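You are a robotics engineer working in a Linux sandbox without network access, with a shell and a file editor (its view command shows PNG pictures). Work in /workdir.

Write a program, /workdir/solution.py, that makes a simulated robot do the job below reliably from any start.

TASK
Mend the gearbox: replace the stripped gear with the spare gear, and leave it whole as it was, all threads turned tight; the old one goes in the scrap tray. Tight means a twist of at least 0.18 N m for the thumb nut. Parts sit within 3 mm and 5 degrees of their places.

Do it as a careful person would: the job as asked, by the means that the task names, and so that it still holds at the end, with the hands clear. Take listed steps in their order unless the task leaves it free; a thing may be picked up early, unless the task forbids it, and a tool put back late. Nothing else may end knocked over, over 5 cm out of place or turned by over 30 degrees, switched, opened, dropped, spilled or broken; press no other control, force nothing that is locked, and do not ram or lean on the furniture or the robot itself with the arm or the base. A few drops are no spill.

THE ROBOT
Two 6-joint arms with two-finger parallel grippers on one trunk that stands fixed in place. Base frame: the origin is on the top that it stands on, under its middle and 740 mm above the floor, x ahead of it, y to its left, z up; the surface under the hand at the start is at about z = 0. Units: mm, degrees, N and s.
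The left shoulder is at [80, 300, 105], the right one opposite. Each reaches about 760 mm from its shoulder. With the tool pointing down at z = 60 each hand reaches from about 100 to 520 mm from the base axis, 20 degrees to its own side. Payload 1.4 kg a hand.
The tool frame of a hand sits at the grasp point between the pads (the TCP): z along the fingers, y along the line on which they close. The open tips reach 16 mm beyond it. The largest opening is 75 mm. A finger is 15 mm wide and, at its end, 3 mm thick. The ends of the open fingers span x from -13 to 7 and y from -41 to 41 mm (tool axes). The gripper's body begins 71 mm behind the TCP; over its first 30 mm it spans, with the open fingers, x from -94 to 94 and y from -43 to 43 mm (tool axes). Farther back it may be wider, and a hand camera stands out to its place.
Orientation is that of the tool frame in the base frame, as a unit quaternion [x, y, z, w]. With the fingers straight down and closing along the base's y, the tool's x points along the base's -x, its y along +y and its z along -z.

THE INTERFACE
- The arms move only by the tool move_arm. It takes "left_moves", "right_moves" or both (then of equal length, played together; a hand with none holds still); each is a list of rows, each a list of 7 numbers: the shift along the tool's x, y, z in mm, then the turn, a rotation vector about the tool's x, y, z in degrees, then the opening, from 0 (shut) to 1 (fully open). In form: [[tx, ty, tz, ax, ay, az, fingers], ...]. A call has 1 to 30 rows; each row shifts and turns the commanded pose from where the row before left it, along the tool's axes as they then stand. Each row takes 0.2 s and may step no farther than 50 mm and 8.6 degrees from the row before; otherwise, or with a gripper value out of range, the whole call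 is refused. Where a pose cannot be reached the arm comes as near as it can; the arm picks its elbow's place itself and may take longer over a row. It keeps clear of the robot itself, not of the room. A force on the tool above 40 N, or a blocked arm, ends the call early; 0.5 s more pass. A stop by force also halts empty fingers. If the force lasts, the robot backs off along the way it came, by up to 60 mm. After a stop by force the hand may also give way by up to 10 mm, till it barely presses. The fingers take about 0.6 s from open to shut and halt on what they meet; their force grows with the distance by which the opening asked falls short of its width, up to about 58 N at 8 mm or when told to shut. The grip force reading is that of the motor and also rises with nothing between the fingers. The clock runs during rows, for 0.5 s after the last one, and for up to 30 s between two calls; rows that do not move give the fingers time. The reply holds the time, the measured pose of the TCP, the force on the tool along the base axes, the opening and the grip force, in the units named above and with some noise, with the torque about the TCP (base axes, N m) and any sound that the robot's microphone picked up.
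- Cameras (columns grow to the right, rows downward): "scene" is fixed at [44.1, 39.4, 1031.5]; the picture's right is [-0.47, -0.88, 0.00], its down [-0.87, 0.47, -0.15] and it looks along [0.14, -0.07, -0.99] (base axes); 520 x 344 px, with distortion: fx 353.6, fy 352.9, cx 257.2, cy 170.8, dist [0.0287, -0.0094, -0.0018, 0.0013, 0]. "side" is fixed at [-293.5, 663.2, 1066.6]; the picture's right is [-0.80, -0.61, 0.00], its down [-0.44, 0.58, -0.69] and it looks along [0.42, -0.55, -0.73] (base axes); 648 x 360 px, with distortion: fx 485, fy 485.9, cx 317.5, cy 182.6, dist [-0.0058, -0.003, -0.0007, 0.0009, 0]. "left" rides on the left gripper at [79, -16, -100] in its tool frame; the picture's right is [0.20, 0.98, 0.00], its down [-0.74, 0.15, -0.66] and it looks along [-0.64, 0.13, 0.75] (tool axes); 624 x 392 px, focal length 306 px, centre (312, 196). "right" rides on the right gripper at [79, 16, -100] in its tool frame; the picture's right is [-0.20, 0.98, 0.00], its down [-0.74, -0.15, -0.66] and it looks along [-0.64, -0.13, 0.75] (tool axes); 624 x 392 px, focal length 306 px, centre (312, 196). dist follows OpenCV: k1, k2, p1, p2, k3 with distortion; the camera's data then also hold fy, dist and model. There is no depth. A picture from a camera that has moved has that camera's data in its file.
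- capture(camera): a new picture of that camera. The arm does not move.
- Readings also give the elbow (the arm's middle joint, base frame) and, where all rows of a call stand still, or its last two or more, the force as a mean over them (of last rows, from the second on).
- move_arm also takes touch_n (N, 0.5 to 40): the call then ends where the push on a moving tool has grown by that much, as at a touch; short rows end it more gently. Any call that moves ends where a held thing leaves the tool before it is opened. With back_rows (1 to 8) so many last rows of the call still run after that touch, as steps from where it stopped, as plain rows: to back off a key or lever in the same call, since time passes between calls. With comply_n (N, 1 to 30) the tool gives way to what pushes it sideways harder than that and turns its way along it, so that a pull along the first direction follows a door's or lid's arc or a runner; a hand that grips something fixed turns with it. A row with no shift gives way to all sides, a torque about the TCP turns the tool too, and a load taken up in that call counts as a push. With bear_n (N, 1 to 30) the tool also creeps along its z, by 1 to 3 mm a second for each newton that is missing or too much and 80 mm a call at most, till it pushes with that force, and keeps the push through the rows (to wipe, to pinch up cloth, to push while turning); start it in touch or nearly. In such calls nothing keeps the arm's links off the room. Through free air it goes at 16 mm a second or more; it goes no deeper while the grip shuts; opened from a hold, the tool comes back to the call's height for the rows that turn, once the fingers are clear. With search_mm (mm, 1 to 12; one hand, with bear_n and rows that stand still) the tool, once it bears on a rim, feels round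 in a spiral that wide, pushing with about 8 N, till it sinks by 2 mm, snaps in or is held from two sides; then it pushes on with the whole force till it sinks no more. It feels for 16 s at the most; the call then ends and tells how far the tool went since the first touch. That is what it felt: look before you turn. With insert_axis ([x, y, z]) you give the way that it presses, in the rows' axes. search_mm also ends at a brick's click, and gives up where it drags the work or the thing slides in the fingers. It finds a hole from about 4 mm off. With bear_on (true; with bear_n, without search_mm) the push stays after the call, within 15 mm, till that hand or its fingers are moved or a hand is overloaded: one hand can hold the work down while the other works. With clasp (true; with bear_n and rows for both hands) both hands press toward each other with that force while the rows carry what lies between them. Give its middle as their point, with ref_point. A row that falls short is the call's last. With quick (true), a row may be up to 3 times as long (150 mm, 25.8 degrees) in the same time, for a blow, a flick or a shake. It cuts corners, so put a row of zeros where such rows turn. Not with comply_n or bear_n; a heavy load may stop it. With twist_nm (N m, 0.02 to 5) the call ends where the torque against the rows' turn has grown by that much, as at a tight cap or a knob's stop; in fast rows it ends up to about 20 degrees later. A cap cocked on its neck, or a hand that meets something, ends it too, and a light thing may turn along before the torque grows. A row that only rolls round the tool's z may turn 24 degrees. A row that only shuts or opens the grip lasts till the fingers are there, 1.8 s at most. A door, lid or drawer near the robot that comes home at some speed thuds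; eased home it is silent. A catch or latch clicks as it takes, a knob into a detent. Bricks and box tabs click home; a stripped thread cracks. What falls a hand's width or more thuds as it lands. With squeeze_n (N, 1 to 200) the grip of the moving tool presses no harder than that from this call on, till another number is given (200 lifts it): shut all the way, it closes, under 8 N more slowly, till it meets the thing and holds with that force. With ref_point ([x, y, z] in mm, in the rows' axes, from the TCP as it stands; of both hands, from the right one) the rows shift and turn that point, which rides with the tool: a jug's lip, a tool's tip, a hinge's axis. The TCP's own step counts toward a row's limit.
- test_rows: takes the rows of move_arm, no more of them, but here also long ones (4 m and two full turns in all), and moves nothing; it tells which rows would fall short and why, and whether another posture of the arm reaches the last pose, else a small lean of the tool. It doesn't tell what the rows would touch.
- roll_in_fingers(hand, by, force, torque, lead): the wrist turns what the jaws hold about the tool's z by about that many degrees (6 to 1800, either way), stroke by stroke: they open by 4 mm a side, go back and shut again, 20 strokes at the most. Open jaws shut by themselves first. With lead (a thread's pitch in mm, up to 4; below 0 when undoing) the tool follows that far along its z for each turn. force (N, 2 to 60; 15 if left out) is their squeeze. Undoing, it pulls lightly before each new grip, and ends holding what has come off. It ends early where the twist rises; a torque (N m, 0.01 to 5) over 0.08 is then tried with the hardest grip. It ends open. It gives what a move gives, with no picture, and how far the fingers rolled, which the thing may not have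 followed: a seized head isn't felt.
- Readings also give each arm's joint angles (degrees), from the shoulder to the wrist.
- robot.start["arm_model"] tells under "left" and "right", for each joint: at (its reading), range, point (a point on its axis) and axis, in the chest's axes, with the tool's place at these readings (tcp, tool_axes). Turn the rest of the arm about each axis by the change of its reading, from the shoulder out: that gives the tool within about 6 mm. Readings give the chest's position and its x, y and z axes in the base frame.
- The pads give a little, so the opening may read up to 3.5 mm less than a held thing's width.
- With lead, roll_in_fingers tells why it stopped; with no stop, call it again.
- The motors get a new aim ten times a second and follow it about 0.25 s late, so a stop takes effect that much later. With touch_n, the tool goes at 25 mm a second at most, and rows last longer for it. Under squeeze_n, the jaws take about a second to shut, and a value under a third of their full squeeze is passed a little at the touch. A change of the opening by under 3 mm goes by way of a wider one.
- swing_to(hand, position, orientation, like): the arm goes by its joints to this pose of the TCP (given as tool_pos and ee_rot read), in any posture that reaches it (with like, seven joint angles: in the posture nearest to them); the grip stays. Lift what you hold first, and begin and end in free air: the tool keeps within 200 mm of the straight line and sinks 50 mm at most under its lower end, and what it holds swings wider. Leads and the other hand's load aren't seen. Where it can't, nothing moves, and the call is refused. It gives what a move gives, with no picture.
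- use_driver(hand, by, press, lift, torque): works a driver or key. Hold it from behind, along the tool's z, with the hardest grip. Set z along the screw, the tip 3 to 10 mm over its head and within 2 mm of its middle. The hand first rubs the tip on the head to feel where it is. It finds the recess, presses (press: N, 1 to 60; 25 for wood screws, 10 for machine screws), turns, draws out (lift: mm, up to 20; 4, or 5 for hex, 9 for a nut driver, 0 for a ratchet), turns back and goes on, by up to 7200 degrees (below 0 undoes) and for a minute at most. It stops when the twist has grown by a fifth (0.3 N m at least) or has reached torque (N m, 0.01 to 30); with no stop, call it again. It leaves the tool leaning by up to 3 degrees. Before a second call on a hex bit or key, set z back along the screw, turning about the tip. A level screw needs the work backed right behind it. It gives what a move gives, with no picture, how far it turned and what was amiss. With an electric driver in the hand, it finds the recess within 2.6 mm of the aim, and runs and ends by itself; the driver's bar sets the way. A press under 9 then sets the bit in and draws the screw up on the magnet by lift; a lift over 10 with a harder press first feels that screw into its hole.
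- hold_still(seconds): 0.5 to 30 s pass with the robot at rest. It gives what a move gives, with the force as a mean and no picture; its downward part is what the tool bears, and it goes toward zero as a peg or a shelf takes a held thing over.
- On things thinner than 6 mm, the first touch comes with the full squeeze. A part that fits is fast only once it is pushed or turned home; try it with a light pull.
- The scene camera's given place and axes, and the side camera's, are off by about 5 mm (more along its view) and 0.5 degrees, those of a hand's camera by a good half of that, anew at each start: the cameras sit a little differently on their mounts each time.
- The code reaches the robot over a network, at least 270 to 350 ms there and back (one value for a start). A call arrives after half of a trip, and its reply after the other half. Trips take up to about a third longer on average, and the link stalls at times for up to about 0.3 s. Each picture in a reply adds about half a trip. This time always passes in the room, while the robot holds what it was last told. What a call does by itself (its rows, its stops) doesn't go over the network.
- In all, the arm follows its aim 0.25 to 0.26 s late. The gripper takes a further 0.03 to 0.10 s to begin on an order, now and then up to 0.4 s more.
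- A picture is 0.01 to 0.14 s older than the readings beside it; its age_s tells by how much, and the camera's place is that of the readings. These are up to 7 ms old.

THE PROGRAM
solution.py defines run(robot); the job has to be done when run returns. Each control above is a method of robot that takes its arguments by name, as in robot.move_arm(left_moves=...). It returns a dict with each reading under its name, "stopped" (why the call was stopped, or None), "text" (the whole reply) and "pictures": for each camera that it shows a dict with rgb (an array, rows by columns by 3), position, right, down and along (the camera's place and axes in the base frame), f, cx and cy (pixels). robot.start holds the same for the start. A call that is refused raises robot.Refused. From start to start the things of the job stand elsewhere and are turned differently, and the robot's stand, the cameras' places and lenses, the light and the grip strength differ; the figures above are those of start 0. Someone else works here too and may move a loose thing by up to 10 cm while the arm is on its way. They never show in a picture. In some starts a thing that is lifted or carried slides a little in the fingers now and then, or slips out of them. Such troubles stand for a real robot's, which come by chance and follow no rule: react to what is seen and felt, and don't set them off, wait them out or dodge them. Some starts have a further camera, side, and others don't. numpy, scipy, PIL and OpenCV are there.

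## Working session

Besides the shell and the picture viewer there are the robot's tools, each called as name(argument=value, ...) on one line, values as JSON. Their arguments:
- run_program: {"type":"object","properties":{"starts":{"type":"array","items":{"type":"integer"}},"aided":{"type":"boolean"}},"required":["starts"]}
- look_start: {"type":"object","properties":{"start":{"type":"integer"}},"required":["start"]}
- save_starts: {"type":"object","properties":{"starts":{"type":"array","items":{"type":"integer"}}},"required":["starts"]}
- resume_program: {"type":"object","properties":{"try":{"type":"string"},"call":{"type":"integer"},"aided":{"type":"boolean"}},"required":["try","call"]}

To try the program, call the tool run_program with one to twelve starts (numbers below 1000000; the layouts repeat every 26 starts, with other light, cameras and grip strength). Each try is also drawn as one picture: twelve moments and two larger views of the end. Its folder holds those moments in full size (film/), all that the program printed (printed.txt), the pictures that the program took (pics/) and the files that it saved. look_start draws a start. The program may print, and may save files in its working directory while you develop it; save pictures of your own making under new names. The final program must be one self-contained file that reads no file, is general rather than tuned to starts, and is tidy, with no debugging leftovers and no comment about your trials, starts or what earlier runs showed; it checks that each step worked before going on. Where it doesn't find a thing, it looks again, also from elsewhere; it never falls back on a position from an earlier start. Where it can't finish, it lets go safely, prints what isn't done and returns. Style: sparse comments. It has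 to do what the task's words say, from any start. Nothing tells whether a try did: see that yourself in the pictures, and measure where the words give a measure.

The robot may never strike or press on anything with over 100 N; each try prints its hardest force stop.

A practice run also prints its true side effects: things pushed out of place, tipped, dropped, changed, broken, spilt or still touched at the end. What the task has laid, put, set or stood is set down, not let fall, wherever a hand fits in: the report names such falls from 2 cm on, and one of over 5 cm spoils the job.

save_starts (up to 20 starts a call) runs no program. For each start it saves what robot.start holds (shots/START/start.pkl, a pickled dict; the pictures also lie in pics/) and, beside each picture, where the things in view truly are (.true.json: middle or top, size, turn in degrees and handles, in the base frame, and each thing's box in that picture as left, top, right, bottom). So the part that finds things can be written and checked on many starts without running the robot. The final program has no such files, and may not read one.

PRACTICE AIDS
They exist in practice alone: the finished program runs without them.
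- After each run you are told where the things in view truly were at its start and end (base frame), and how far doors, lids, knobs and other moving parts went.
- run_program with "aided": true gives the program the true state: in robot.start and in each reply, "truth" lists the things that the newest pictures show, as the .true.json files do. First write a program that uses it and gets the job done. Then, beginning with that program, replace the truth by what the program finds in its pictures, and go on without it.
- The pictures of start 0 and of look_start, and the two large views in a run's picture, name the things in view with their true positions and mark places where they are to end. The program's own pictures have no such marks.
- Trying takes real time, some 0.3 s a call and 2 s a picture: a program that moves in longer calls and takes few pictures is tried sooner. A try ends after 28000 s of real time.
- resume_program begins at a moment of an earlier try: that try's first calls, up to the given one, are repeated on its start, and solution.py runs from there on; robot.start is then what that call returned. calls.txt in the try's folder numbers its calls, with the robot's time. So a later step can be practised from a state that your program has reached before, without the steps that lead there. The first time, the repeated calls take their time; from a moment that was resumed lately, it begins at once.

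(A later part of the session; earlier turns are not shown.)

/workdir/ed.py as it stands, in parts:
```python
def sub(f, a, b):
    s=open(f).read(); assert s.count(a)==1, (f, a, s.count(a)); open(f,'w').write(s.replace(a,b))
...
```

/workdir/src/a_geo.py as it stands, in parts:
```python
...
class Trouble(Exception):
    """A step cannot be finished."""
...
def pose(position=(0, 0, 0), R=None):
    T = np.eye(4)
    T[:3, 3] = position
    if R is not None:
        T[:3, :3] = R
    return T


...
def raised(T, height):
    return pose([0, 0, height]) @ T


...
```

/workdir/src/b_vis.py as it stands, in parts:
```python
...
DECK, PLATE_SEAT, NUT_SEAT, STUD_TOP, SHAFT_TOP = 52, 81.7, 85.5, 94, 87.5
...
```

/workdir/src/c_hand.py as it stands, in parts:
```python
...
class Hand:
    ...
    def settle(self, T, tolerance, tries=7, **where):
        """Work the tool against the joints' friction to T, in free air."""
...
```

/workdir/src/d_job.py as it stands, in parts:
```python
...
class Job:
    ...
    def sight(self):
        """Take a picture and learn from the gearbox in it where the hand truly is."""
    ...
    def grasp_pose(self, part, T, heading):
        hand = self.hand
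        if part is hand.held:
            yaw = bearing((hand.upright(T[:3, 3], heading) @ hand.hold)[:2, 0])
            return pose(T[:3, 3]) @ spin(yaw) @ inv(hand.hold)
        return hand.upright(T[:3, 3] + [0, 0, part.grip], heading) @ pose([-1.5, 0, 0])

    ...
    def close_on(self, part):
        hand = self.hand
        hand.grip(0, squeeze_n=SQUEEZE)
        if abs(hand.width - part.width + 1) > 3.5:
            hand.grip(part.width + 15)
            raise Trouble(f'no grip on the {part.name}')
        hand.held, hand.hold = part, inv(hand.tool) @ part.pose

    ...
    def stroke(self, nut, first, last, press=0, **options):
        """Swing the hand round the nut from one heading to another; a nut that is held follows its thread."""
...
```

```bash
cd /workdir && cat src/c_hand.py src/z_dev.py
```

```text
# ---------------------------------------------------------------- one arm

TRAVEL_HEIGHT, REST_RADIUS, SWING_RADIUS = 145, 130, 370


class Hand:
    """An arm that is steered in true coordinates; the error of its readings is learnt from pictures."""

    def __init__(self, robot, side):
        self.robot, self.side, self.reply = robot, side, robot.start
        self.kin = Kinematics(robot.start, side)
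        self.base = self.kin.points[0, :2]
        self.command, self.opening, self.lag = self.read, 1., np.zeros(6)
        sign = 1 if side == 'right' else -1
        self.mount = given_pose(dict(position=[79, 16 * sign, -100], right=[-.2030 * sign, .9792, 0],
                                     down=[-.7386, -.1531 * sign, -.6565], along=[-.6428, -.1333 * sign, .7543]))
        self.errors, self.sightings, self.local = np.zeros(15), [], np.zeros(6)
        self.outward, self.table, self.held, self.hold = -sign, None, None, None

    def reading(self, name):
        return self.reply[f'{self.side}_{name}']

    @property
    def width(self):
        return self.reading('width')

    @property
    def read(self):
        return pose(self.reading('tool_pos'), Rotation.from_quat(self.reading('ee_rot')).as_matrix())

    def joints(self, T):
        rough = np.array(self.reading('joint angles'))[JOINTS]
        q = self.kin.inverse(T, rough)
        return rough if q is None else q

    def model(self, q, errors):
        """The true tool pose, given offsets of the joints, of the arm's base and of the tool."""
        return pose(errors[6:9]) @ self.kin.forward(q + errors[:6]) @ delta(errors[9:])

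    def leftover(self, T):
        """What the model missed at the last sighting; it holds only nearby."""
        if not self.sightings:
            return np.zeros(6)
        return self.local * np.exp(-(norm(T[:3, 3] - self.sightings[-1][1][:3, 3]) / 80) ** 2)

    @property
    def tool(self):
        T = self.model(self.joints(self.read), self.errors)
        return nudged(T, self.leftover(T))

    def learn(self, T, information):
        """Take in that the tool is truly at T."""
        q, spread = self.joints(self.read), inv(information) + np.diag([.5, .5, .5, .15, .15, .15]) ** 2
        rest = [s for s in self.sightings if np.abs(s[0] - q).max() > 3]
        self.sightings = rest[-24:] + [(q, T, np.linalg.cholesky(inv(spread)).T)]

        def residual(errors):
            misses = [(weight, inv(self.model(joints, errors)) @ true) for joints, true, weight in self.sightings]
            return np.concatenate([weight @ gap(pose(), miss) for weight, miss in misses])
        self.errors, _ = refine(residual, self.errors, np.array([3] * 6 + [10] * 3 + [1, 1, 2, .3, .3, .3]), rounds=2)
        self.local = gap(self.model(q, self.errors), T)

    def azimuth(self, position):
        return bearing(position[:2] - self.base)

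    def heading(self, T):
        """Yaw of the tool against the arm's plane; at 0 the camera is on the side of the arm's base."""
        return wrap(bearing(T[:2, 1]) - 90 - self.azimuth(T[:3, 3]))

    def solve(self, T):
        """The joint readings at which the tool is truly at T, or None."""
        T = pose(-self.errors[6:9]) @ nudged(T, -self.leftover(T)) @ inv(delta(self.errors[9:]))
        senses = self.kin.axes[:, 2]
        seed = np.array([senses[0] * self.azimuth(T[:3, 3]), 20, 90, 70, 90, senses[5] * self.heading(T)])
        q = self.kin.inverse(T, seed)
        return None if q is None else q - self.errors[:6]

    def upright(self, position, heading):
        return pose(position) @ spin(self.azimuth(position) + heading) @ DOWN

    def around(self, radius, azimuth, heading=0, height=TRAVEL_HEIGHT):
        return self.upright(np.r_[self.base + radius * circle(1, azimuth)[0], height], heading)

    def stance(self, T):
        """T, leaning outward as far as the wrist's range requires, and the joint readings for it."""
        axis = circle(1, self.azimuth(T[:3, 3]) - 90)[0]
        for lean in (*range(8), *range(8, 64, 2)):
            leaned = nudged(T, np.r_[0, 0, 0, axis * lean, 0])
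            q = self.solve(leaned)
            if self.kin.margin(q) > 1:
                return leaned, q
        raise Trouble(f'the {self.side} arm does not reach {np.round(T[:3, 3])}')

    def play(self, aims, opening=None, **options):
        """One row for each set of joint angles. Returns why the arm stopped early, or None."""
        self.opening = self.opening if opening is None else opening
        for first in range(0, len(aims), 30):
            rows, command = [], self.command
            for q in aims[first:first + 30]:
                row = np.round(gap(pose(), inv(command) @ self.kin.forward(q)), 1)
                command = command @ delta(row)
                rows.append([*row.tolist(), float(self.opening)])
            try:
                self.reply = self.robot.move_arm(**{f'{self.side}_moves': rows}, **options)
            except self.robot.Refused as refusal:
                raise Trouble(f'a move was refused: {refusal}')
            short = 'out of reach' in self.reply['text']
            self.command = self.read if short or self.reply['stopped'] else command
            if self.held and self.width < self.held.width - 6:
                part, self.held = self.held, None
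                part.pose = pose([*self.tool[:2, 3], 0])
                raise Trouble(f'the {part.name} slipped out of the fingers')
            if short and norm(gap(self.read, command)[:3]) > 8:
                raise Trouble(f'the {self.side} arm does not get to {np.round(command[:3, 3])}')
            if self.reply['stopped']:
                return self.reply['stopped']
        return None

    def through(self, waypoints, opening=None, step=30, turn=7, **options):
        """Go through these joint angles in rows of at most step mm and turn degrees."""
        aims = [self.joints(self.command)]
        for q in waypoints:
            start = aims[-1]
            way = gap(self.kin.forward(start), self.kin.forward(q))
            count = int(max(norm(way[:3]) / step, norm(way[3:]) / turn, np.abs(q - start).max() / turn)) + 1
            aims += [start + (q - start) * (i + 1) / count for i in range(count)]
        return self.play(aims[1:], opening, **options)

    def move(self, *poses, **options):
        return self.through([self.stance(T)[1] + self.lag for T in poses], **options)

    def grip(self, width, **options):
        self.play([self.joints(self.command)], min(1, width / 75), **options)

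    def correct(self, T, gain=1., **options):
        """Shift the command by what the tool still lacks to T."""
        change = self.stance(T)[1] - self.joints(self.read)
        return self.through([self.joints(self.command) + gain * change], **options)

    def strain(self):
        """How far the command lies below the tool; the arm presses with about 1.3 N for each mm."""
        return self.read[2, 3] - self.command[2, 3]

    def miss(self, T, points=((0, 0, 15), (10, 0, -15))):
        """How far these points of the tool are from their places at T; height counts half."""
        return norm((apply(self.tool, points) - apply(T, points)) * [1, 1, .5], axis=1).max()

    def settle(self, T, tolerance, tries=7, **where):
        """Work the tool against the joints' friction to T, in free air."""
        for attempt in range(tries):
            if self.miss(T, **where) < tolerance * (1 + attempt / 10):
                break
            if self.correct(T, .8 if attempt else 1, step=10):
                break
        lag = self.joints(self.command) - self.joints(self.read)
        self.lag += .25 * (np.clip(lag, self.lag - 1, self.lag + 1) - self.lag)
        return self.miss(T, **where)

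    def travel(self, T, **options):
        """Go up, round the arm's base and down to T; wide swings keep close to the base."""
        stops = [np.array([norm(E[:2, 3] - self.base), self.azimuth(E[:3, 3]), self.heading(E)]) for E in (self.tool, T)]
        if abs(stops[1][1] - stops[0][1]) > 15:
            stops[1:1] = [np.r_[min(stop[0], SWING_RADIUS), stop[1:]] for stop in stops]
        way = [self.around(*stops[0])]
        for a, b in zip(stops, stops[1:]):
            count = int(np.ceil(max(np.abs(b - a) / [40, 10, 40])))
            way += [self.around(*place) for place in np.linspace(a, b, count + 1)[1:]]
        stopped = self.move(*way, T, **options)
        if stopped:
            raise Trouble(f'the {self.side} arm was stopped on its way: {stopped}')

    def draw_in(self):
        self.travel(self.around(REST_RADIUS, self.azimuth(self.tool[:3, 3])))

    def rest(self, beside=None):
        """Fold the arm and swing it aside; to a point near its base it turns its flank."""
        swing = 70
        if beside is not None and norm(beside - self.base) < 300:
            swing = np.clip(self.outward * self.azimuth(beside) + 90, 0, swing)
        goal = self.around(REST_RADIUS, swing * self.outward)
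        if self.miss(goal) > 10:
            self.draw_in()
            self.travel(goal)

    def look(self, fingers=False):
        view = View(self.robot.capture(camera=self.side)['pictures'][self.side], self.tool @ self.mount, self.table)
        if not fingers:
            view.hide_hand(self.mount, self.width)
        return view

    def check_camera(self):
        """Learn how the camera sits on the gripper, and the table's tint in it."""
        for azimuth in (0, 25, -25):
            self.travel(self.around(REST_RADIUS, azimuth * self.outward), opening=1)
            view = self.look(fingers=True)
            match = view.fit_mount(self.mount, self.width)
            if match.share > .8:
                self.mount, self.table = self.mount @ delta(match.x), view.table_tint()
                return
        raise Trouble(f'the {self.side} camera does not show the fingers')


import pickle, os, sys, time, traceback
np.set_printoptions(precision=2, suppress=True, linewidth=200)
LOG = []; TXT = []
class Spy:
    def __init__(s, robot):
        s.r = robot; s.start = robot.start; s.Refused = robot.Refused; s.calls = 0; s.truth = robot.start.get('truth'); s.clock = robot.start['clock']
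    def __getattr__(s, name):
        def call(**kw):
            r = getattr(s.r, name)(**kw); s.calls += 1; s.clock = r.get('clock', s.clock)
            if r.get('truth'): s.truth = r['truth']
            e = dict(call=s.calls, name=name, kw=kw, r={k: v for k, v in r.items() if k != 'pictures'}, where=[f.name for f in traceback.extract_stack()[-16:-1] if f.name != 'g'])
            if r.get('pictures'): e['r']['pictures'] = {k: dict(p, rgb=cv2.imencode('.png', p['rgb'])[1]) for k, p in r['pictures'].items()}
            j = JOB[0]
            if j and j.hand:
                h = next((h for h in j.hands if h.side == kw.get('camera')), j.hand)
                if name == 'capture': e.update(tool=h.tool, mount=h.mount, width=h.width, table=h.table, box=j.box, hold=h.hold, held=h.held and j.things.index(h.held), parts=[(p.pose, p.fitted) for p in j.things])
            LOG.append(e)
            extra = [l for l in r['text'].split('\n') if l and not l.startswith(('left_', 'right_', 'chest', 'clock', 'stops so', 'right joints', 'left joints'))]
            if extra and name != 'capture': (say if any(w in str(extra) for w in ('twist', 'torque grew', 'left the tool')) else loud)('  !!', extra)
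            return r
        return call
JOB = [None]; SPY = [None]; real_print = print
def say(*a): TXT.append(' '.join(map(str, (f'[{SPY[0].calls} {SPY[0].clock:.0f}s]', *a))))
def loud(*a):
    if not SPY[0]: return real_print(*a)
    say(*a); real_print(TXT[-1][:150])
print = loud
def true(name, near=None):
    ts = [t for t in SPY[0].truth or [] if t['name'] == name]
    if near is not None: ts.sort(key=lambda t: norm(np.array(t['centre'][:2]) - near[:2]))
    return ts and (ts[0]['centre'], ts[0]['yaw'], ts[0]['tilt'])
def trace(cls, name, show, before=None):
    f = getattr(cls, name)
    def g(self, *a, **k):
        if before and SPY[0]: before(self, *a, **k)
        r = f(self, *a, **k); s = SPY[0] and show(self, r, *a, **k)
        if s is not None: say(name, *s)
        return r
    g.__name__ = name
    setattr(cls, name, g)
def snapshot(job):
    ix = lambda o, L: next((i for i, p in enumerate(L) if p is o), None)
    return pickle.dumps(dict(hands=[{k: v for k, v in h.__dict__.items() if k not in ('kin', 'robot', 'reply', 'held')} | dict(kin=h.kin.__dict__, held=ix(h.held, job.things), reply={k: v for k, v in h.reply.items() if k != 'pictures'}) for h in job.hands],
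        hand=ix(job.hand, job.hands), parts=[{k: v for k, v in p.__dict__.items() if k not in ('model', 'solids')} for p in job.things], rest={k: v for k, v in job.__dict__.items() if isinstance(v, (np.ndarray, int, float, str, tuple))} | dict(cameras=job.cameras)))
def save(job):
    os.makedirs('states', exist_ok=True); import zlib
    open(f'states/{SPY[0].calls}.pkl', 'wb').write(zlib.compress(snapshot(job))); STATES[SPY[0].calls] = zlib.compress(snapshot(job))
STATES = {}
def load(robot, run, call):
    import zlib
    st = pickle.loads(zlib.decompress(pickle.load(open(f'/workdir/runs/{run}/states.pkl', 'rb'))[call])); shot = pickle.load(open('/workdir/shots/0/start.pkl', 'rb'))
    class R: start = shot
    job = Job(R); job.robot = robot
    for h, d in zip(job.hands, st['hands']):
        h.kin.__dict__.update(d.pop('kin')); h.__dict__.update(d); h.robot = robot; h.held = None if h.held is None else job.things[h.held]
    job.hand = None if st['hand'] is None else job.hands[st['hand']]
    for p, d in zip(job.things, st['parts']): p.__dict__.update({k: v for k, v in d.items() if k not in ('patch', 'width', 'grip')})
    job.__dict__.update(st['rest'])
    return job
def save(job):
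    import zlib; STATES[SPY[0].calls] = zlib.compress(snapshot(job))
def dump():
    pickle.dump(LOG, open('log.pkl', 'wb')); pickle.dump(STATES, open('states.pkl', 'wb')); open('trace.txt', 'w').write('\n'.join(TXT) + '\n')
def begin(label):
    def before(s, *a, **k): save(s); say('==', label, *[p.name for p in a if isinstance(p, Thing)])
    return before
for name in ('remove', 'scrap', 'install', 'fasten', 'recover', 'park', 'find', 'screw'): trace(Job, name, lambda *a, **k: None, begin(name))
trace(Job, 'sight', lambda s, r, *a, **k: (f'{r[1].share:.2f} {r[1].count}', r[1].x))
trace(Job, 'measure', lambda s, r, p, *a, **k: (p.name, bool(r), f'{r.share:.2f} {r.count}', r.x, *([] if p.pose is None else [p.pose[:3, 3], f'tilt {slant(p.pose):.1f}', true(p.name, p.pose[:3, 3])])))
trace(Hand, 'settle', lambda s, r, *a, **k: (f'{r:.2f}', s.lag))
trace(Hand, 'check_camera', lambda s, r: (s.mount[:3, 3], s.table))
trace(Job, 'close_on', lambda s, r, p: (p.name, s.hand.width, s.hand.reading('grasp_force'), s.hand.hold[:3, 3]))
trace(Job, 'stroke', lambda s, r, n, *a, **k: s.hand.held and ((s.hand.tool @ s.hand.hold)[:3, 3] - n.pose[:3, 3], s.hand.reading('wrist_force'), s.hand.reading('wrist_torque')[2], s.hand.width))
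trace(Job, 'pull_off', lambda s, r, n, h: (r, (s.hand.tool @ s.hand.hold)[:3, 3] - n.pose[:3, 3], true('thumb nut', n.pose[:3, 3])))
trace(Job, 'tighten', lambda s, r, n, h: (r, round(h), round(s.hand.heading(s.hand.tool)), s.hand.reading('wrist_torque')[2], n.pose[2, 3].round(1)))
trace(Job, 'push', lambda s, r, h: (r, round(h), s.height().round(1), s.hand.reading('wrist_force')))
trace(Job, 'thread_on', lambda s, r, *a: (s.height().round(1), s.hand.reading('wrist_force')))
trace(Job, 'lower', lambda s, r, *a: (s.height().round(1), s.hand.reading('wrist_force'), s.hand.tool[:3, 3], f'{slant(s.hand.tool @ DOWN):.0f}'))
trace(Job, 'free_spot', lambda s, r, p: (r, s.room()[cells(r)]))
trace(Job, 'roomiest', lambda s, r, p: (p, r))
trace(Job, 'survey', lambda s, r: (s.box[:2, 3], bearing(s.box[:2, 0]).round(1), s.spare.pose[:2, 3], s.tray.pose[:2, 3], s.hand.errors))
def run(robot):
    robot = SPY[0] = Spy(robot); job = JOB[0] = Job(robot)
    try: job.mend(); loud('end')
    finally: dump()
```

```bash
cd /workdir && sed -n 1,420p src/d_job.py
```

```text
# ---------------------------------------------------------------- the job

SQUEEZE = 45
STROKE, PITCH = 110, 1
HAND_FOOTPRINT = np.vstack([np.mgrid[-94:95:8, -48:49:8, 0:1].reshape(3, -1).T,
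                            *[np.mgrid[-70:9:8, -48:49:8, 0:1].reshape(3, -1).T] * 2])


class Thing:
    """From above it is a patch of some colour and size at a height. The fingers take it by a width at a height."""

    def __init__(self, name, model, patch, place=None, width=None, grip=None):
        self.name, self.model, self.patch, self.width, self.grip = name, model, patch, width, grip
        self.x, self.z = place or (0, 0)
        self.solids, self.pose, self.fitted = model(), None, False


class Job:
    def __init__(self, robot):
        self.robot = robot
        self.hands = [Hand(robot, side) for side in ('left', 'right')]
        self.cameras = [name for name in ('scene', 'side') if name in robot.start['pictures']]
        self.nuts = [Thing('thumb nut', nut_model, ('brass', 10, 28, 26), (x, NUT_SEAT), 25, 17.5) for x in STUDS]
        self.plate = Thing('bearing plate', plate_model, ('blue_and_brass', 3, 168, 31), (GEAR_SHAFT, PLATE_SEAT), 17.5, 20.5)
        self.old = Thing('stripped gear', gear_model, ('brown', 15, 49, 46), (GEAR_SHAFT, DECK), 17, 33.5)
        self.spare = Thing('spare gear', gear_model, ('white', 15, 49, 46), (GEAR_SHAFT, DECK), 17, 33.5)
        self.tray = Thing('scrap tray', tray_model, ('red', 20, 122, 102))
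        self.things = [*self.nuts, self.plate, self.old, self.spare, self.tray]
        for part in (*self.nuts, self.plate, self.old):
            part.fitted = True
        self.hand = self.box = None
        self.bare = np.zeros(GRID.shape[:2], np.uint8)

    # ------------------------------------------------------------ seeing

    def home(self, part):
        return self.box @ pose([part.x, 0, part.z])

    def gearbox(self):
        return frame_model() + [s for part in self.things if part.fitted for s in part.model(part.x, part.z)]

    def loose(self, but=None):
        if self.hand and self.hand.held and not self.hand.held.fitted:
            self.hand.held.pose = self.hand.tool @ self.hand.hold
        return [thing for thing in self.things if not thing.fitted and thing.pose is not None and thing is not but]

    def scene(self, view, but=None):
        things = [(t.solids, t.pose) for t in self.loose(but) if not (t is self.tray and but is self.old)]
        return [(solids, inv(view.place) @ T) for solids, T in things + [(self.gearbox(), self.box)] * bool(but)]

    def overviews(self, pictures=None):
        """The fixed cameras' views; what they show of the bare table is kept."""
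        views = []
        for name in self.cameras:
            view = View((pictures or self.robot.capture(camera=name)['pictures'])[name])
            view.table = view.table_tint()
            if name == 'scene':
                self.bare |= cv2.morphologyEx(view.plan('bare', 0), cv2.MORPH_OPEN, np.ones((3, 3), np.uint8))
            views.append(view)
        return views

    def room(self):
        """For each cell of the GRID, how far away the nearest thing is that is not known to be low."""
        bare = cv2.morphologyEx(self.bare, cv2.MORPH_CLOSE, np.ones((5, 5), np.uint8))
        return cv2.distanceTransform(np.pad(bare, 1), cv2.DIST_L2, 5)[1:-1, 1:-1] * GRID_STEP

    def spot_gearbox(self, view, close=False):
        tries = [np.array([x, 0., 0, 0, 0, turn]) for x in (0, -25, 25) for turn in (0, -7, 7)][:9 if close else 1]
        for T in view.patches('blue_and_brass', 55, 186, 80, .6 if close else .25):
            match = view.fit(self.gearbox(), lambda x: inv(view.place) @ T @ delta(x), [25, 25, 5, 2, 2, 8],
                             44 if close else 8, tries=tries)
            if match.share > .45 and match.count > 100:
                return pose([*(T @ delta(match.x))[:2, 3], 0]) @ spin(bearing((T @ delta(match.x))[:2, 0]))
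        return None

    def candidates(self, thing, view):
        """Where patches in the view suggest that the thing lies."""
        found = []
        twins = [(t.solids, inv(view.place) @ t.pose) for t in self.loose(thing) if t.patch == thing.patch]
        for T in view.patches(*thing.patch):
            pixel = view.pixels(inv(view.place), raised(T, thing.patch[1])[None, :3, 3])
            taken = np.isfinite(view.cast([(self.gearbox(), inv(view.place) @ self.box), *twins], pixel)[0][0])
            if not taken and norm(T[:2, 3] - self.hand.base) < (720 if thing is self.tray else 560):
                found += [T @ spin(turn) @ pose([thing.x, 0, 0]) for turn in (0, 180)] if thing is self.plate else [T]
        return sorted(found, key=lambda T: norm(T[:2, 3] - (self.box if thing.pose is None else thing.pose)[:2, 3]))

    def survey(self):
        views = self.overviews(self.robot.start['pictures'])
        for hand in self.hands:
            hand.rest()
        views = self.overviews() + views
        self.box = next((T for T in map(self.spot_gearbox, views) if T is not None), None)
        for hand in self.hands:
            if self.box is None:
                hand.check_camera()
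                for azimuth in (0, 25, 50):
                    if self.box is None:
                        hand.travel(hand.around(220, -azimuth * hand.outward))
                        self.box = self.spot_gearbox(hand.look(), close=True)
                hand.rest()
        if self.box is None:
            raise Trouble('the gearbox was not found')
        self.hand = min(self.hands, key=lambda hand: norm(hand.base - self.box[:2, 3]))
        self.hand.check_camera()
        self.calibrate()
        views = sorted(views + self.overviews(), key=lambda view: view.place[2, 2])
        for thing in (self.spare, self.tray):
            thing.pose = next((T for view in views for T in self.candidates(thing, view)), None)
            if thing.pose is None:
                self.find(thing)
            self.bare |= norm(GRID - thing.pose[:2, 3], axis=2) < .75 * thing.patch[2] + 10

    def fit_gearbox(self, view, box, wide):
        T, mount = self.hand.tool, self.hand.mount

        def place(x):
            return inv(T @ delta(x) @ mount) @ box
        if wide:
            tries = [np.array([0., 0, z, 0, 0, turn]) for z in (0, -8, 8) for turn in (0, -4, 4)]
            return view.fit(self.gearbox(), place, [10, 10, 10, 4, 4, 4], 44, self.scene(view), tries)
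        return view.fit(self.gearbox(), place, [3, 3, 3, .6, .6, .6], 10, self.scene(view))

    def sight(self):
        """Take a picture and learn from the gearbox in it where the hand truly is."""
        hand = self.hand
        view = hand.look()
        if hand.sightings:
            match = self.fit_gearbox(view, self.box, False) or self.fit_gearbox(view, self.box, True)
        else:
            both = [(self.fit_gearbox(view, box, True), box) for box in (self.box, self.box @ spin(180))]
            match, self.box = max(both, key=lambda fit: fit[0].count)
        if match:
            hand.learn(hand.tool @ delta(match.x), match.information)
            view.place = hand.tool @ hand.mount
        return view, match

    def calibrate(self):
        hand, seen = self.hand, 0
        for x, heading in ((0, 0), (50, -80), (-50, 80), (0, 35), (0, -35), (30, 0)):
            hand.travel(hand.upright(apply(self.box, [x, 0, TRAVEL_HEIGHT]), heading))
            seen += bool(self.sight()[1])
            if seen == 3:
                return
        raise Trouble('the gearbox was not recognised from close by')

    def match(self, thing, T, view, sigma, reach):
        fit = view.fit_gear if thing.model is gear_model else lambda *given: view.fit(thing.solids, *given)
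        round_ = thing not in (self.plate, self.tray)
        sigma = [*sigma[:5], .01 if round_ else sigma[5]]
        return fit(lambda x: inv(view.place) @ T @ delta(x), sigma, reach, self.scene(view, thing))

    def measure(self, thing, view, sigma, reach, places=None):
        """Correct the thing's pose by the view, starting from the best of these places."""
        fits = [(self.match(thing, T, view, sigma, reach), T) for T in ([thing.pose] if places is None else places)]
        match, T = max(fits, key=lambda fit: bool(fit[0]) * fit[0].count, default=(Match(None), None))
        if match:
            thing.pose = T @ delta(match.x)
        return match

    def recognise(self, thing, view, guess):
        return self.measure(thing, view, [8, 8, 4, .3, .3, 4], 20, [guess, *self.candidates(thing, view)[:4]])

    def guesses(self, thing):
        """Where to look for a thing, the likeliest places first."""
        hand = self.hand
        if thing.pose is not None:
            yield thing.pose
        for stand_aside in (hand.rest, lambda: hand.travel(hand.upright(raised(self.box, TRAVEL_HEIGHT)[:3, 3], 0))):
            stand_aside()
            for view in self.overviews():
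                yield from self.candidates(thing, view)[:3]
        room = self.room()
        for azimuth in range(-60, 121, 30):
            for radius in (170, 300):
                point = hand.around(radius, -azimuth * hand.outward)[:2, 3]
                if room[cells(point)] > 25 and norm(point) > 160:
                    yield pose([*point, 0])

    def find(self, thing):
        """Bring the hand over a loose thing and measure its pose."""
        hand = self.hand
        for guess in self.guesses(thing):
            point = guess[:2, 3]
            radius, azimuth = norm(point - hand.base), hand.azimuth(point)
            heading = self.roomiest(point) if radius < 380 and thing is not self.tray else 0
            radius = np.clip(radius - 15, REST_RADIUS, 480)
            overhang = cv2.distanceTransform(1 - self.bare, cv2.DIST_L2, 5) * GRID_STEP
            while radius > 250 and overhang[cells(hand.around(radius, azimuth)[:3, 3])] > 45:
                radius -= 20
            hand.travel(hand.around(radius, azimuth, heading), opening=0 if hand.held else 1)
            if self.recognise(thing, hand.look(), guess):
                return
        raise Trouble(f'the {thing.name} was not found')

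    def check_hold(self, view):
        """Measure how the part sits in the fingers."""
        hand, part = self.hand, self.hand.held
        part.pose = hand.tool @ hand.hold
        match = self.measure(part, view, [2, 2, 2, 1.5, 1.5, 3], 10) or self.measure(part, view, [5, 5, 5, 8, 8, 8], 26)
        if match:
            hand.hold = inv(hand.tool) @ part.pose
        return match

    def on_pin(self, part):
        """Look whether the part is on its pins; its pose is then measured."""
        hand, last = self.hand, part.pose
        part.fitted, part.pose = False, self.home(part)
        for turn in (0, 30):
            hand.travel(hand.upright(apply(self.box, [.8 * part.x, 0, 135]), self.crosswise(self.box) + turn), opening=1)
            view, seen = self.sight()
            places = [raised(self.home(part), height) for height in (0, 5)]
            if seen and self.measure(part, view, [.5, .5, 3, 1, 1, .5], 6, places):
                if norm(gap(self.home(part), part.pose)[:2]) < 2.5:
                    part.fitted = True
                    return True
        part.pose = last
        return False

    def seated(self, part):
        return part.pose[2, 3] < part.z + 1.5

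    def leave_seated(self, part):
        self.let_go()
        self.hand.move(raised(self.hand.tool, 30), step=10)
        return self.on_pin(part) and self.seated(part)

    # ------------------------------------------------------------ taking and leaving

    def crosswise(self, T):
        """The heading at which the camera looks across the x axis of T."""
        return wrap(bearing(T[:2, 0]) + 90 - self.hand.azimuth(T[:3, 3]), 180)

    def roomiest(self, point):
        """The heading at which the hand, low over this point, keeps clearest of what stands about."""
        hand, crowded = self.hand, np.clip(1 - self.room() / 25, 0, 1)

        def cost(heading):
            T = hand.upright(np.r_[point, 30], heading)
            wrist = hand.kin.chain(hand.stance(T)[1])[2][4]
            return crowded[cells(apply(T, HAND_FOOTPRINT))].mean() + max(0, 1 - norm(wrist[:2]) / 90) + abs(heading) / 2000
        return min(range(-100, 101, 20), key=cost)

    def free_spot(self, part):
        """A place on the bare table near the gearbox."""
        room, points = self.room(), GRID[::4, ::4].reshape(-1, 2)
        radius = norm(points - self.hand.base, axis=1)
        points, radius = points[np.abs(radius - 270) < 80], radius[np.abs(radius - 270) < 80]
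        outward = (points - self.hand.base) / radius[:, None]
        slack = np.minimum(room[cells(points)] - 95, norm(points + 90 * outward, axis=1) - 110)
        for reach in (-90, -45, 0, 45, 90) if part is self.plate else (0,):
            ends = points + reach * outward[:, ::-1] * [1, -1]
            slack = np.minimum(slack, room[cells(ends)] - 35)
            for thing in self.loose(part):
                for x in (-60, -20, 20, 60, 85) if thing is self.plate else (0,):
                    keep = 110 if thing is self.tray else 70 if thing.model is gear_model else 55
                    slack = np.minimum(slack, norm(ends - apply(thing.pose, [x, 0, 0])[:2], axis=1) - keep)
        best = (20 * np.minimum(slack, 0) + 4 * np.minimum(slack, 25) - norm(points - self.box[:2, 3], axis=1)).argmax()
        if slack[best] < -30:
            raise Trouble(f'there is no room on the table for the {part.name}')
        return points[best]

    def grasp_pose(self, part, T, heading):
        hand = self.hand
        if part is hand.held:
            yaw = bearing((hand.upright(T[:3, 3], heading) @ hand.hold)[:2, 0])
            return pose(T[:3, 3]) @ spin(yaw) @ inv(hand.hold)
        return hand.upright(T[:3, 3] + [0, 0, part.grip], heading) @ pose([-1.5, 0, 0])

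    def height(self):
        return (self.hand.tool @ self.hand.hold)[2, 3]

    def close_on(self, part):
        hand = self.hand
        hand.grip(0, squeeze_n=SQUEEZE)
        if abs(hand.width - part.width + 1) > 3.5:
            hand.grip(part.width + 15)
            raise Trouble(f'no grip on the {part.name}')
        hand.held, hand.hold = part, inv(hand.tool) @ part.pose

    def let_go(self):
        hand = self.hand
        part, hand.held = hand.held, None
        part.pose = hand.tool @ hand.hold
        hand.grip(part.width + 15)

    def lower(self, T, limit):
        """Go down from T till the held part stands on something, but no more than limit."""
        hand, top = self.hand, T[2, 3]
        while hand.tool[2, 3] > top - limit:
            before = hand.tool[2, 3]
            hand.move(raised(T, before - top - 7), step=2.5)
            if hand.tool[2, 3] > before - 1.5:
                hand.move(raised(T, hand.tool[2, 3] - top - 2))
                return
        raise Trouble(f'there is nothing under the {hand.held.name} to set it on')

    def park(self):
        hand, part = self.hand, self.hand.held
        for _ in range(3):
            spot = self.free_spot(part)
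            T = self.grasp_pose(part, pose([*spot, 14]), 0)
            hand.travel(raised(T, 20))
            if self.check_hold(hand.look()):
                T = self.grasp_pose(part, pose([*spot, 14]), 0)
            self.lower(T, 32)
            if self.height() < 10:
                self.let_go()
                hand.move(raised(hand.tool, 35))
                self.recognise(part, hand.look(), part.pose)
                return
            self.bare[norm(GRID - spot, axis=2) < 40] = 0
        raise Trouble(f'the {part.name} could not be set down')

    def fetch(self, part):
        hand = self.hand
        self.find(part)
        heading = self.crosswise(part.pose) if part is self.plate else self.roomiest(part.pose[:2, 3])
        hand.travel(raised(self.grasp_pose(part, part.pose, heading), 50), opening=(part.width + 15) / 75)
        for height, tolerance in ((20, 1), (0, .6), (0, .6)):
            if not self.measure(part, hand.look(), [4, 4, 3, .3, .3, 3], 14):
                raise Trouble(f'the {part.name} is no longer where it was seen')
            T = self.grasp_pose(part, part.pose, heading)
            hand.settle(raised(T, height), tolerance)
        self.close_on(part)
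        hand.move(raised(T, 25), step=8)
        self.check_hold(hand.look())

    def take_out(self, part):
        hand = self.hand
        T = self.grasp_pose(part, part.pose, self.crosswise(self.box))
        hand.travel(raised(T, 22), opening=(part.width + 13) / 75)
        self.sight()
        hand.settle(raised(T, 12), 1)
        hand.settle(T, .6)
        self.sight()
        hand.settle(T, .6)
        self.close_on(part)
        lift = STUD_TOP + 10 - part.pose[2, 3]
        hand.move(*[raised(T, height) for height in np.linspace(0, lift, int(lift / 4))[1:]], step=3)
        if self.height() < STUD_TOP + 1:
            hand.move(T, step=3)
            raise Trouble(f'the {part.name} sticks')
        part.fitted = False
        self.check_hold(self.sight()[0])

    def pick(self, part):
        if not part.fitted:
            self.fetch(part)
        elif part in self.nuts:
            self.unscrew(part)
        else:
            self.take_out(part)

    # ------------------------------------------------------------ the thumb nuts

    def stroke(self, nut, first, last, press=0, **options):
        """Swing the hand round the nut from one heading to another; a nut that is held follows its thread."""
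        hand = self.hand
        lead = PITCH / 360 if hand.held else 0
        way = [self.grasp_pose(nut, raised(nut.pose, lead * (heading - first) - press), heading)
               for heading in np.linspace(first, last, int(abs(last - first) / 17) + 2)[1:]]
        stopped = hand.move(*way, turn=20, quick=True, **options)
        reached = hand.heading(hand.tool) if stopped else last
        nut.pose = raised(nut.pose, lead * (reached - first))
        return reached, stopped

    def grip_nut(self, nut, heading):
        hand = self.hand
        hand.travel(raised(self.grasp_pose(nut, nut.pose, heading), 20), opening=(nut.width + 16) / 75)
        self.sight()
        hand.settle(self.grasp_pose(nut, nut.pose, heading), 1.2)
        self.close_on(nut)

    def regrip(self, nut, first, last):
        hand = self.hand
        hand.held = None
        hand.move(self.grasp_pose(nut, nut.pose, first))
        hand.grip(nut.width + 16)
        self.stroke(nut, first, last)
        hand.settle(self.grasp_pose(nut, nut.pose, last), 1.2)
        self.close_on(nut)

    def pull_off(self, nut, heading):
        for pull, rise in ((11, 4.5), (18, 9)):
            self.hand.move(self.grasp_pose(nut, raised(nut.pose, pull), heading), step=6)
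            if self.height() < nut.pose[2, 3] + rise:
                return False
        nut.fitted = False
        return True

    def unscrew(self, nut):
        """At the end of its thread the nut stops turning and has to be pulled off."""
        self.grip_nut(nut, -STROKE)
        for _ in range(16):
            near_end = nut.pose[2, 3] > NUT_SEAT + 3
            heading, _ = self.stroke(nut, -STROKE, STROKE, **(dict(twist_nm=.2) if near_end else {}))
            if near_end and self.pull_off(nut, heading):
                return
            self.regrip(nut, heading, -STROKE)
        raise Trouble('a thumb nut does not come off')

    def tighten(self, nut, start):
        """Turn on in small steps with the full grip. The twist that is read includes the wrist's friction."""
        hand, firm = self.hand, 0
        hand.grip(0, squeeze_n=200)
        for heading in np.arange(start - 2, max(start - 40, -STROKE - 5), -2):
            hand.move(self.grasp_pose(nut, nut.pose, heading))
            twist = hand.reading('wrist_torque')[2]
            firm += twist > .3
            if twist > .4 or firm > 6:
                return True
        return False

    def screw(self, nut, heading):
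        hand = self.hand
        for _ in range(16):
            press = 2 if nut.pose[2, 3] > NUT_SEAT + 4 else 0
            heading, stopped = self.stroke(nut, heading, -STROKE, press, twist_nm=.25)
```

```bash
cd /workdir && sed -n '421,$p' src/d_job.py
```

```text
            if stopped and self.tighten(nut, heading):
                hand.move(self.grasp_pose(nut, nut.pose, hand.heading(hand.tool)))
                return
            self.regrip(nut, hand.heading(hand.tool), STROKE)
            heading = STROKE
        raise Trouble('a thumb nut does not get tight')

    # ------------------------------------------------------------ fitting

    def over_place(self, height, heading, offset=(0, 0)):
        part = self.hand.held
        goal = self.box @ pose([part.x + offset[0], offset[1], height])
        return goal @ inv(self.hand.hold) if part is self.plate else self.grasp_pose(part, goal, heading)

    def thread_on(self, top, depth, heading):
        """Bring the held part down till its pins, whose tops are at this height, are that deep in its holes."""
        hand, part = self.hand, self.hand.held
        holes = [[x - part.x, 0, 0] for x in STUDS] if part is self.plate else [[0, 0, 0]]
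        hand.travel(self.over_place(STUD_TOP + 15, heading))
        for offset in [(0, 0), (0, 0), *(1.3 * circle(5))]:
            for clear in (12, 8):
                self.check_hold(self.sight()[0])
                hand.settle(self.over_place(top + clear, heading, offset), .8, 4, points=apply(hand.hold, holes))
            if not self.check_hold(self.sight()[0]):
                raise Trouble(f'the {part.name} was not recognised in the fingers')
            for _ in range(14):
                height = self.height()
                if height < top - depth:
                    part.pose, part.fitted = raised(self.home(part), height - part.z), True
                    return
                off = hand.miss(self.over_place(height, heading, offset), apply(hand.hold, holes))
                step = .6 if height > top and height - top < 3 * off else 2.2
                hand.correct(self.over_place(height - min(step, 7 - hand.strain()), heading, offset), step=2)
            hand.move(self.over_place(top + 12, heading), step=4)
        raise Trouble(f'the {part.name} does not go onto its pins')

    def push(self, heading):
        """Lower the held part toward its seat till it gets there or meets something."""
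        seat = self.hand.held.z
        while True:
            before = self.height()
            self.hand.move(self.over_place(max(before - 8, seat - 5), heading), step=2.5)
            if self.height() < seat + 1 or self.height() > before - 1.5:
                return self.height() < seat + 1.5

    def mesh(self, heading):
        """Twist the gear to and fro under a light push till it has sunk into the teeth on both sides."""
        turn = first_mesh = 0
        for following in (5, 10, 15, 8, 0, -5, -10, -15, -22, -12, 0, 12, 22, 10, 0):
            if self.push(heading + turn):
                break
            if self.height() > DECK + 7.2:
                first_mesh = following
            turn = following
            self.hand.move(self.over_place(self.height() - 6, heading + turn), turn=1.5)
        self.hand.move(self.over_place(DECK - 3, heading + first_mesh), turn=2)

    # ------------------------------------------------------------ the steps

    def remove(self, part):
        if part.fitted:
            self.pick(part)
            self.park()

    def scrap(self, gear):
        hand = self.hand
        idle = self.hands[hand is self.hands[0]]
        idle.rest(beside=self.tray.pose[:2, 3])
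        self.pick(gear)
        self.find(self.tray)
        for height in (70, 24):
            T = hand.stance(hand.upright(self.tray.pose[:3, 3] + [0, 0, gear.grip + height], 0))[0]
            T[:2, 3] += self.tray.pose[:2, 3] - apply(T @ hand.hold, [0, 0, 13])[:2]
            hand.move(T)
            if not self.measure(self.tray, hand.look(), [6, 6, 4, .3, .3, 4], 20) and height > 24:
                raise Trouble('the scrap tray is no longer where it was seen')
        self.lower(T, 40)
        if self.height() > self.tray.pose[2, 3] + 22:
            hand.move(raised(T, 40))
            raise Trouble('the stripped gear does not go down into the tray')
        self.let_go()
        hand.move(raised(hand.tool, 60))
        plan = hand.look().plan('brown', 18)
        inside = (np.abs(apply(inv(self.tray.pose), np.dstack([GRID, plan]))[..., :2]) < [60, 50]).all(2)
        if (plan & inside).sum() * GRID_STEP ** 2 < 500:
            raise Trouble('the stripped gear is not in the tray')
        hand.draw_in()
        idle.rest()

    def install(self, part):
        hand, heading = self.hand, self.crosswise(self.box)
        if part.fitted and self.seated(part):
            return
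        self.pick(part)
        if part is self.plate:
            self.thread_on(STUD_TOP, 3, heading)
            self.push(heading)
        else:
            self.thread_on(SHAFT_TOP, 4, heading)
            self.mesh(heading)
        if not self.leave_seated(part):
            raise Trouble(f'the {part.name} is not down on its seat')

    def fasten(self, nut):
        if nut.fitted:
            heading = STROKE
            self.grip_nut(nut, heading)
        else:
            heading = self.crosswise(self.box)
            self.fetch(nut)
            self.thread_on(STUD_TOP, 1.5, heading)
        self.screw(nut, heading)
        if not self.leave_seated(nut):
            if nut.fitted:
                self.unscrew(nut)
            raise Trouble('a thumb nut got tight above its seat')

    def recover(self, part):
        """Get the hand empty and clear, and find out whether the part is on the gearbox."""
        hand = self.hand
        if hand.held and hand.held.fitted:
            self.let_go()
        if hand.held:
            self.park()
        else:
            hand.grip(part.width + 15)
            hand.move(raised(hand.tool, 25), step=10)
            self.on_pin(part)

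    def attempt(self, step, part, tries=5):
        for count in range(tries):
            try:
                if count:
                    self.recover(part)
                return step(part)
            except Trouble as trouble:
                print(f'{trouble}; {"trying again" if count < tries - 1 else "giving up"}')
        raise Trouble(f'the {part.name} could not be handled')

    def mend(self):
        steps = [(self.remove, nut, 'take off a thumb nut') for nut in self.nuts]
        steps += [(self.remove, self.plate, 'lift off the bearing plate'), (self.scrap, self.old, 'scrap the stripped gear'),
                  (self.install, self.spare, 'fit the spare gear'), (self.install, self.plate, 'put the bearing plate back')]
        steps += [(self.fasten, nut, 'tighten a thumb nut') for nut in self.nuts[::-1]]
        try:
            self.survey()
            for part in self.things:
                if part.fitted:
                    part.pose = self.home(part)
            while steps:
                self.attempt(*steps[0][:2])
                steps.pop(0)
        except Trouble as trouble:
            print(f'Stopped: {trouble}. Not done: {", ".join(step[2] for step in steps)}.')
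        self.withdraw()

    def withdraw(self):
        hand = self.hand
        try:
            if hand and hand.held:
                self.recover(hand.held)
            if hand:
                hand.rest()
        except Trouble as trouble:
            print(f'The hand could not be withdrawn: {trouble}.')


def run(robot):
    Job(robot).mend()
```

```bash
cd /workdir && cat ed.py && cat > e1.py <<'EOF'
from ed import *
sub(J, "(x, NUT_SEAT), 25, 17.5)", "(x, NUT_SEAT), 25, 19.5)")
sub(J, """        nut.pose = raised(nut.pose, lead * (reached - first))
""", """        nut.pose = raised(nut.pose, max(lead * (reached - first), NUT_SEAT - nut.pose[2, 3]))
""")
sub(J, """        self.sight()
        hand.settle(self.grasp_pose(nut, nut.pose, heading), 1.2)
        self.close_on(nut)
""", """        self.sight()
        hand.settle(raised(self.grasp_pose(nut, nut.pose, heading), 12), 2.5)
        self.close_round(nut, heading)

    def close_round(self, nut, heading):
        if self.hand.settle(self.grasp_pose(nut, nut.pose, heading), 1.2) > 3.5:
            raise Trouble('the fingers do not get round the thumb nut')
        self.close_on(nut)
""")
sub(J, """        self.stroke(nut, first, last)
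        hand.settle(self.grasp_pose(nut, nut.pose, last), 1.2)
        self.close_on(nut)
""", """        self.stroke(nut, first, last, press=-1)
        self.close_round(nut, last)
""")
EOF
python3 e1.py; grep -n "tray" runs/016_start4/trace.txt | head -20; ls runs | tail -15
```

```text
def sub(f, a, b):
    s=open(f).read(); assert s.count(a)==1, (f, a, s.count(a)); open(f,'w').write(s.replace(a,b))
def between(f, a, b, new):
    s=open(f).read(); i=s.index(a); j=s.index(b, i); open(f,'w').write(s[:i]+new+s[j:])
J='src/d_job.py'; H='src/c_hand.py'; V='src/b_vis.py'; G='src/a_geo.py'; Z='src/z_dev.py'
113:[208 405s] == find scrap tray
114:[210 410s] measure scrap tray True 0.70 65 [ 7.1  -4.96  2.42  0.   -0.03 -0.3 ] [110.58 128.69   2.42] tilt 0.0 ([103.0, 126.0, 14.0], -63.0, 0)
115:[212 412s] measure scrap tray False 0.58 60 [ 1.78  3.44  4.16 -0.03 -0.01  0.18] [110.58 128.69   2.42] tilt 0.0 ([103.0, 126.0, 14.0], -63.0, 0)
116:[212 412s] the scrap tray is no longer where it was seen; trying again
136:[250 463s] == find scrap tray
137:[253 472s] measure scrap tray True 0.74 63 [ 0.89  2.63  4.11  0.03 -0.05 -1.1 ] [107.84 128.27   6.53] tilt 0.1 ([103.0, 126.0, 14.0], -63.0, 0)
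138:[255 474s] measure scrap tray True 0.67 68 [-0.75  2.3   2.6   0.02 -0.02 -0.14] [106.11 126.58   9.12] tilt 0.1 ([103.0, 126.0, 14.0], -63.0, 0)
139:[257 476s] measure scrap tray True 0.61 70 [ 0.01  0.76 -0.36  0.01 -0.05  0.13] [105.42 126.25   8.76] tilt 0.2 ([103.0, 126.0, 14.0], -63.0, 0)
015_start4
015_start7
015_start8
016_start19
016_start28
016_start32
016_start36
016_start37
016_start39
016_start4
016_start40
016_start41
016_start42
016_start43
016_start8
```

```bash
cd /workdir && cat t4.py t10.py t8.py replay.py lg.py calls.py mk.sh
```

```text
from t2 import *
import time
from builtins import print
class R: start = pickle.load(open('shots/0/start.pkl','rb'))
job=Job(R)
def views():
    for s in range(40):
        st = pickle.load(open(f'shots/{s}/start.pkl','rb')); yield s,'s',View(st['pictures']['scene'])
    for s in range(1,13):
        P=pics(log(f'013_start{s}')); yield s,'r',View(pic(P[min(P)]))
ims=[];lab=[]
for s,tag,v in views():
    T=truth(s); B = pose([*T['bearing plate']['centre'][:2],0])@spin(T['bearing plate']['yaw'])
    t0=time.time(); res=[]; v.table=v.table_tint()
    for C in v.patches('blue_and_brass',55,184,72):
        for flip in (0,180):
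            E=C@spin(flip); m=v.fit(job.gearbox(), lambda x: inv(v.place)@E@delta(x), [15,15,.1,.01,.01,5], 8)
            res.append((m.count,round(m.share,2),gap(B,E@delta(m.x))[[0,1,5]].round()))
    res.sort(key=lambda r:-r[0])

    sp=[(E[:2,3]-T['spare gear']['centre'][:2]).round() for E in v.patches('white',15,49,46)]
    tr=[(E[:2,3]-T['scrap tray']['centre'][:2]).round() for E in v.patches('red',20,122,102)]
    print(s,tag,len(res),*[f'{a} {b} {c}|' for a,b,c in res[:1]],'SP',*sp,'TR',*tr)
    if tag=='r': ims.append(np.repeat(v.plan('bare',0)[::-1,::-1,None]*255,3,2)[::2,::2]); lab.append(s)
sheet(ims,4,labels=lab)
from replay import *
import t2, time, glob
from builtins import print
def err(T,s):
    t=t2.truth(s)['bearing plate']; return None if T is None else np.r_[T[:2,3]-t['centre'][:2], S.wrap(S.bearing(T[:2,0])-t['yaw'],180)].round(1)
P=lg.pics(lg.log('016_start42'))
job=S.Job(R)
for k in (5,6):
    v=S.View(lg.pic(P[k])); v.table=v.table_tint(); print(k, err(job.spot_gearbox(v),16))
for k in (10,12,14,20,22,24):
    if k in (10,20): v=S.View(lg.pic(P[k-2])); table=v.table_tint()
    p=lg.pic(P[k]); v=S.View(p, None, table); h=job.hands[k>15]; v.hide_hand(h.mount,75); t0=time.time(); print(k, len(v.patches('blue_and_brass', 55, 186, 80, .6)), err(job.spot_gearbox(v,True),16), time.time()-t0)
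for s in range(40):
    st = pickle.load(open(f'shots/{s}/start.pkl','rb')); out=[]
    for c in ('scene','side'):
        if c in st['pictures']:
            v=S.View(st['pictures'][c]); v.table=v.table_tint(); out.append(err(job.spot_gearbox(v),s))
    print(s,*out,end=' | ')
from replay import *
import sys
run=sys.argv[1]; P=lg.pics(lg.log(run))
for k in map(int,sys.argv[3:]):
    job,view=job_at(P[k]); thing=job.things[int(sys.argv[2])]
    c=job.candidates(thing,view); print(k,[T[:2,3].round() for T in c])
    m=job.recognise(thing,view,thing.pose); print(bool(m),m.share,m.count,thing.pose[:3,3])
import pickle, numpy as np, cv2, lg, solution as S
st = pickle.load(open('/workdir/shots/0/start.pkl','rb'))
class R: start = st
def job_at(e):
    job = S.Job(R); side = e['kw']['camera']
    job.box = e['box']
    for p,(T,f) in zip(job.things, e['parts']): p.pose, p.fitted = T, f
    class H:
        tool = e['tool']; mount = e['mount']; hold = e['hold']; held = None if e['held'] is None else job.things[e['held']]; base = job.hands[side=='right'].base
    job.hand = H
    view = S.View(lg.pic(e), e['tool'] @ e['mount'], e['table']); view.hide_hand(e['mount'], e['width'])
    return job, view
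def draw(view, pts, good, zoom=4, box=None):
    im = view.rgb.astype(np.uint8)
    if box is None:
        c = pts.mean(0).astype(int) if len(pts) else np.array([312,196]); box = (max(0,c[0]-70), max(0,c[1]-60))
    x0,y0 = box; im = np.ascontiguousarray(im[y0:y0+120, x0:x0+140]); im = cv2.resize(im, None, fx=zoom, fy=zoom, interpolation=cv2.INTER_CUBIC)
    for p,g in zip(pts, good): cv2.circle(im, tuple(((p-[x0,y0]+.5)*zoom).astype(int)), 2, (0,200,0) if g else (255,0,0), -1)
    return im
def gear_points(job, view, part, T):
    Tc = S.inv(view.place) @ T; others = job.scene(view, part)
    a = view.trace(*view.outline(S.GEAR_BORE, Tc, others), Tc, 2); b = view.roots(Tc, others, 2)
    lines, found, clear = [np.concatenate(x) for x in zip(a,b)]
    p, n = view.across(Tc, lines); r = ((p-found)*n).sum(1)
    return p, (np.abs(r)<1)&(clear>.3)
import pickle, cv2, numpy as np
def log(run):
    L = pickle.load(open(f'/workdir/runs/{run}/log.pkl','rb'))
    for e in L:
        for p in e['r'].get('pictures', {}).values(): p['rgb'] = cv2.imdecode(p['rgb'], 1)
    return L
def pics(L): return {e['call']: e for e in L if e['name']=='capture'}
def pic(e): return e['r']['pictures'][e['kw']['camera']]
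def sheet(ims, cols, name='v/a.png', labels=None):
    h=max(i.shape[0] for i in ims); w=max(i.shape[1] for i in ims); rows=-(-len(ims)//cols)
    out=np.zeros((rows*h, cols*w,3),np.uint8)
    for k,i in enumerate(ims):
        out[k//cols*h:k//cols*h+i.shape[0], k%cols*w:k%cols*w+i.shape[1]]=i[:,:,::-1]
        if labels: cv2.putText(out,str(labels[k]),(k%cols*w+4,k//cols*h+16),0,.55,(0,0,255),2)
    cv2.imwrite('/workdir/'+name,out)
if __name__=='__main__':
    import sys
    P=pics(log(sys.argv[1]))
    if len(sys.argv)==2: print([(k,e['where'][-3:]) for k,e in P.items()])
    else: 
        ks=[int(k) for k in sys.argv[2:]]; sheet([pic(P[k])['rgb'] for k in ks], 3 if len(ks)>4 else 2, labels=ks)
import lg, sys, pickle
L=pickle.load(open(f'/workdir/runs/{sys.argv[1]}/log.pkl','rb')); a,b=int(sys.argv[2]),int(sys.argv[3]); name=sys.argv[4] if len(sys.argv)>4 else None
for e in L[a-1:b]:
    side='right' if 'right_moves' in e['kw'] else 'left'; r=e['r']
    if e['name']=='capture': print(e['call'],'capture',e['kw']['camera']); continue
    print(e['call'], '/'.join(w for w in e['where'] if w not in ('through','play','attempt','mend','run'))[-40:], len(e['kw'].get(side+'_moves',[])), r.get(side+'_tool_pos'), r.get(side+'_joint angles'), 'w',r.get(side+'_width'), r.get(side+'_grasp_force'), r.get(side+'_wrist_force'), r.get(side+'_wrist_torque')[2], *[(t['centre'],t['yaw'],t['tilt']) for t in r.get('truth',[]) if name and name in t['name']])
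#!/bin/bash
cat /workdir/src/[a-y]_*.py "$@" > /workdir/solution.py
```

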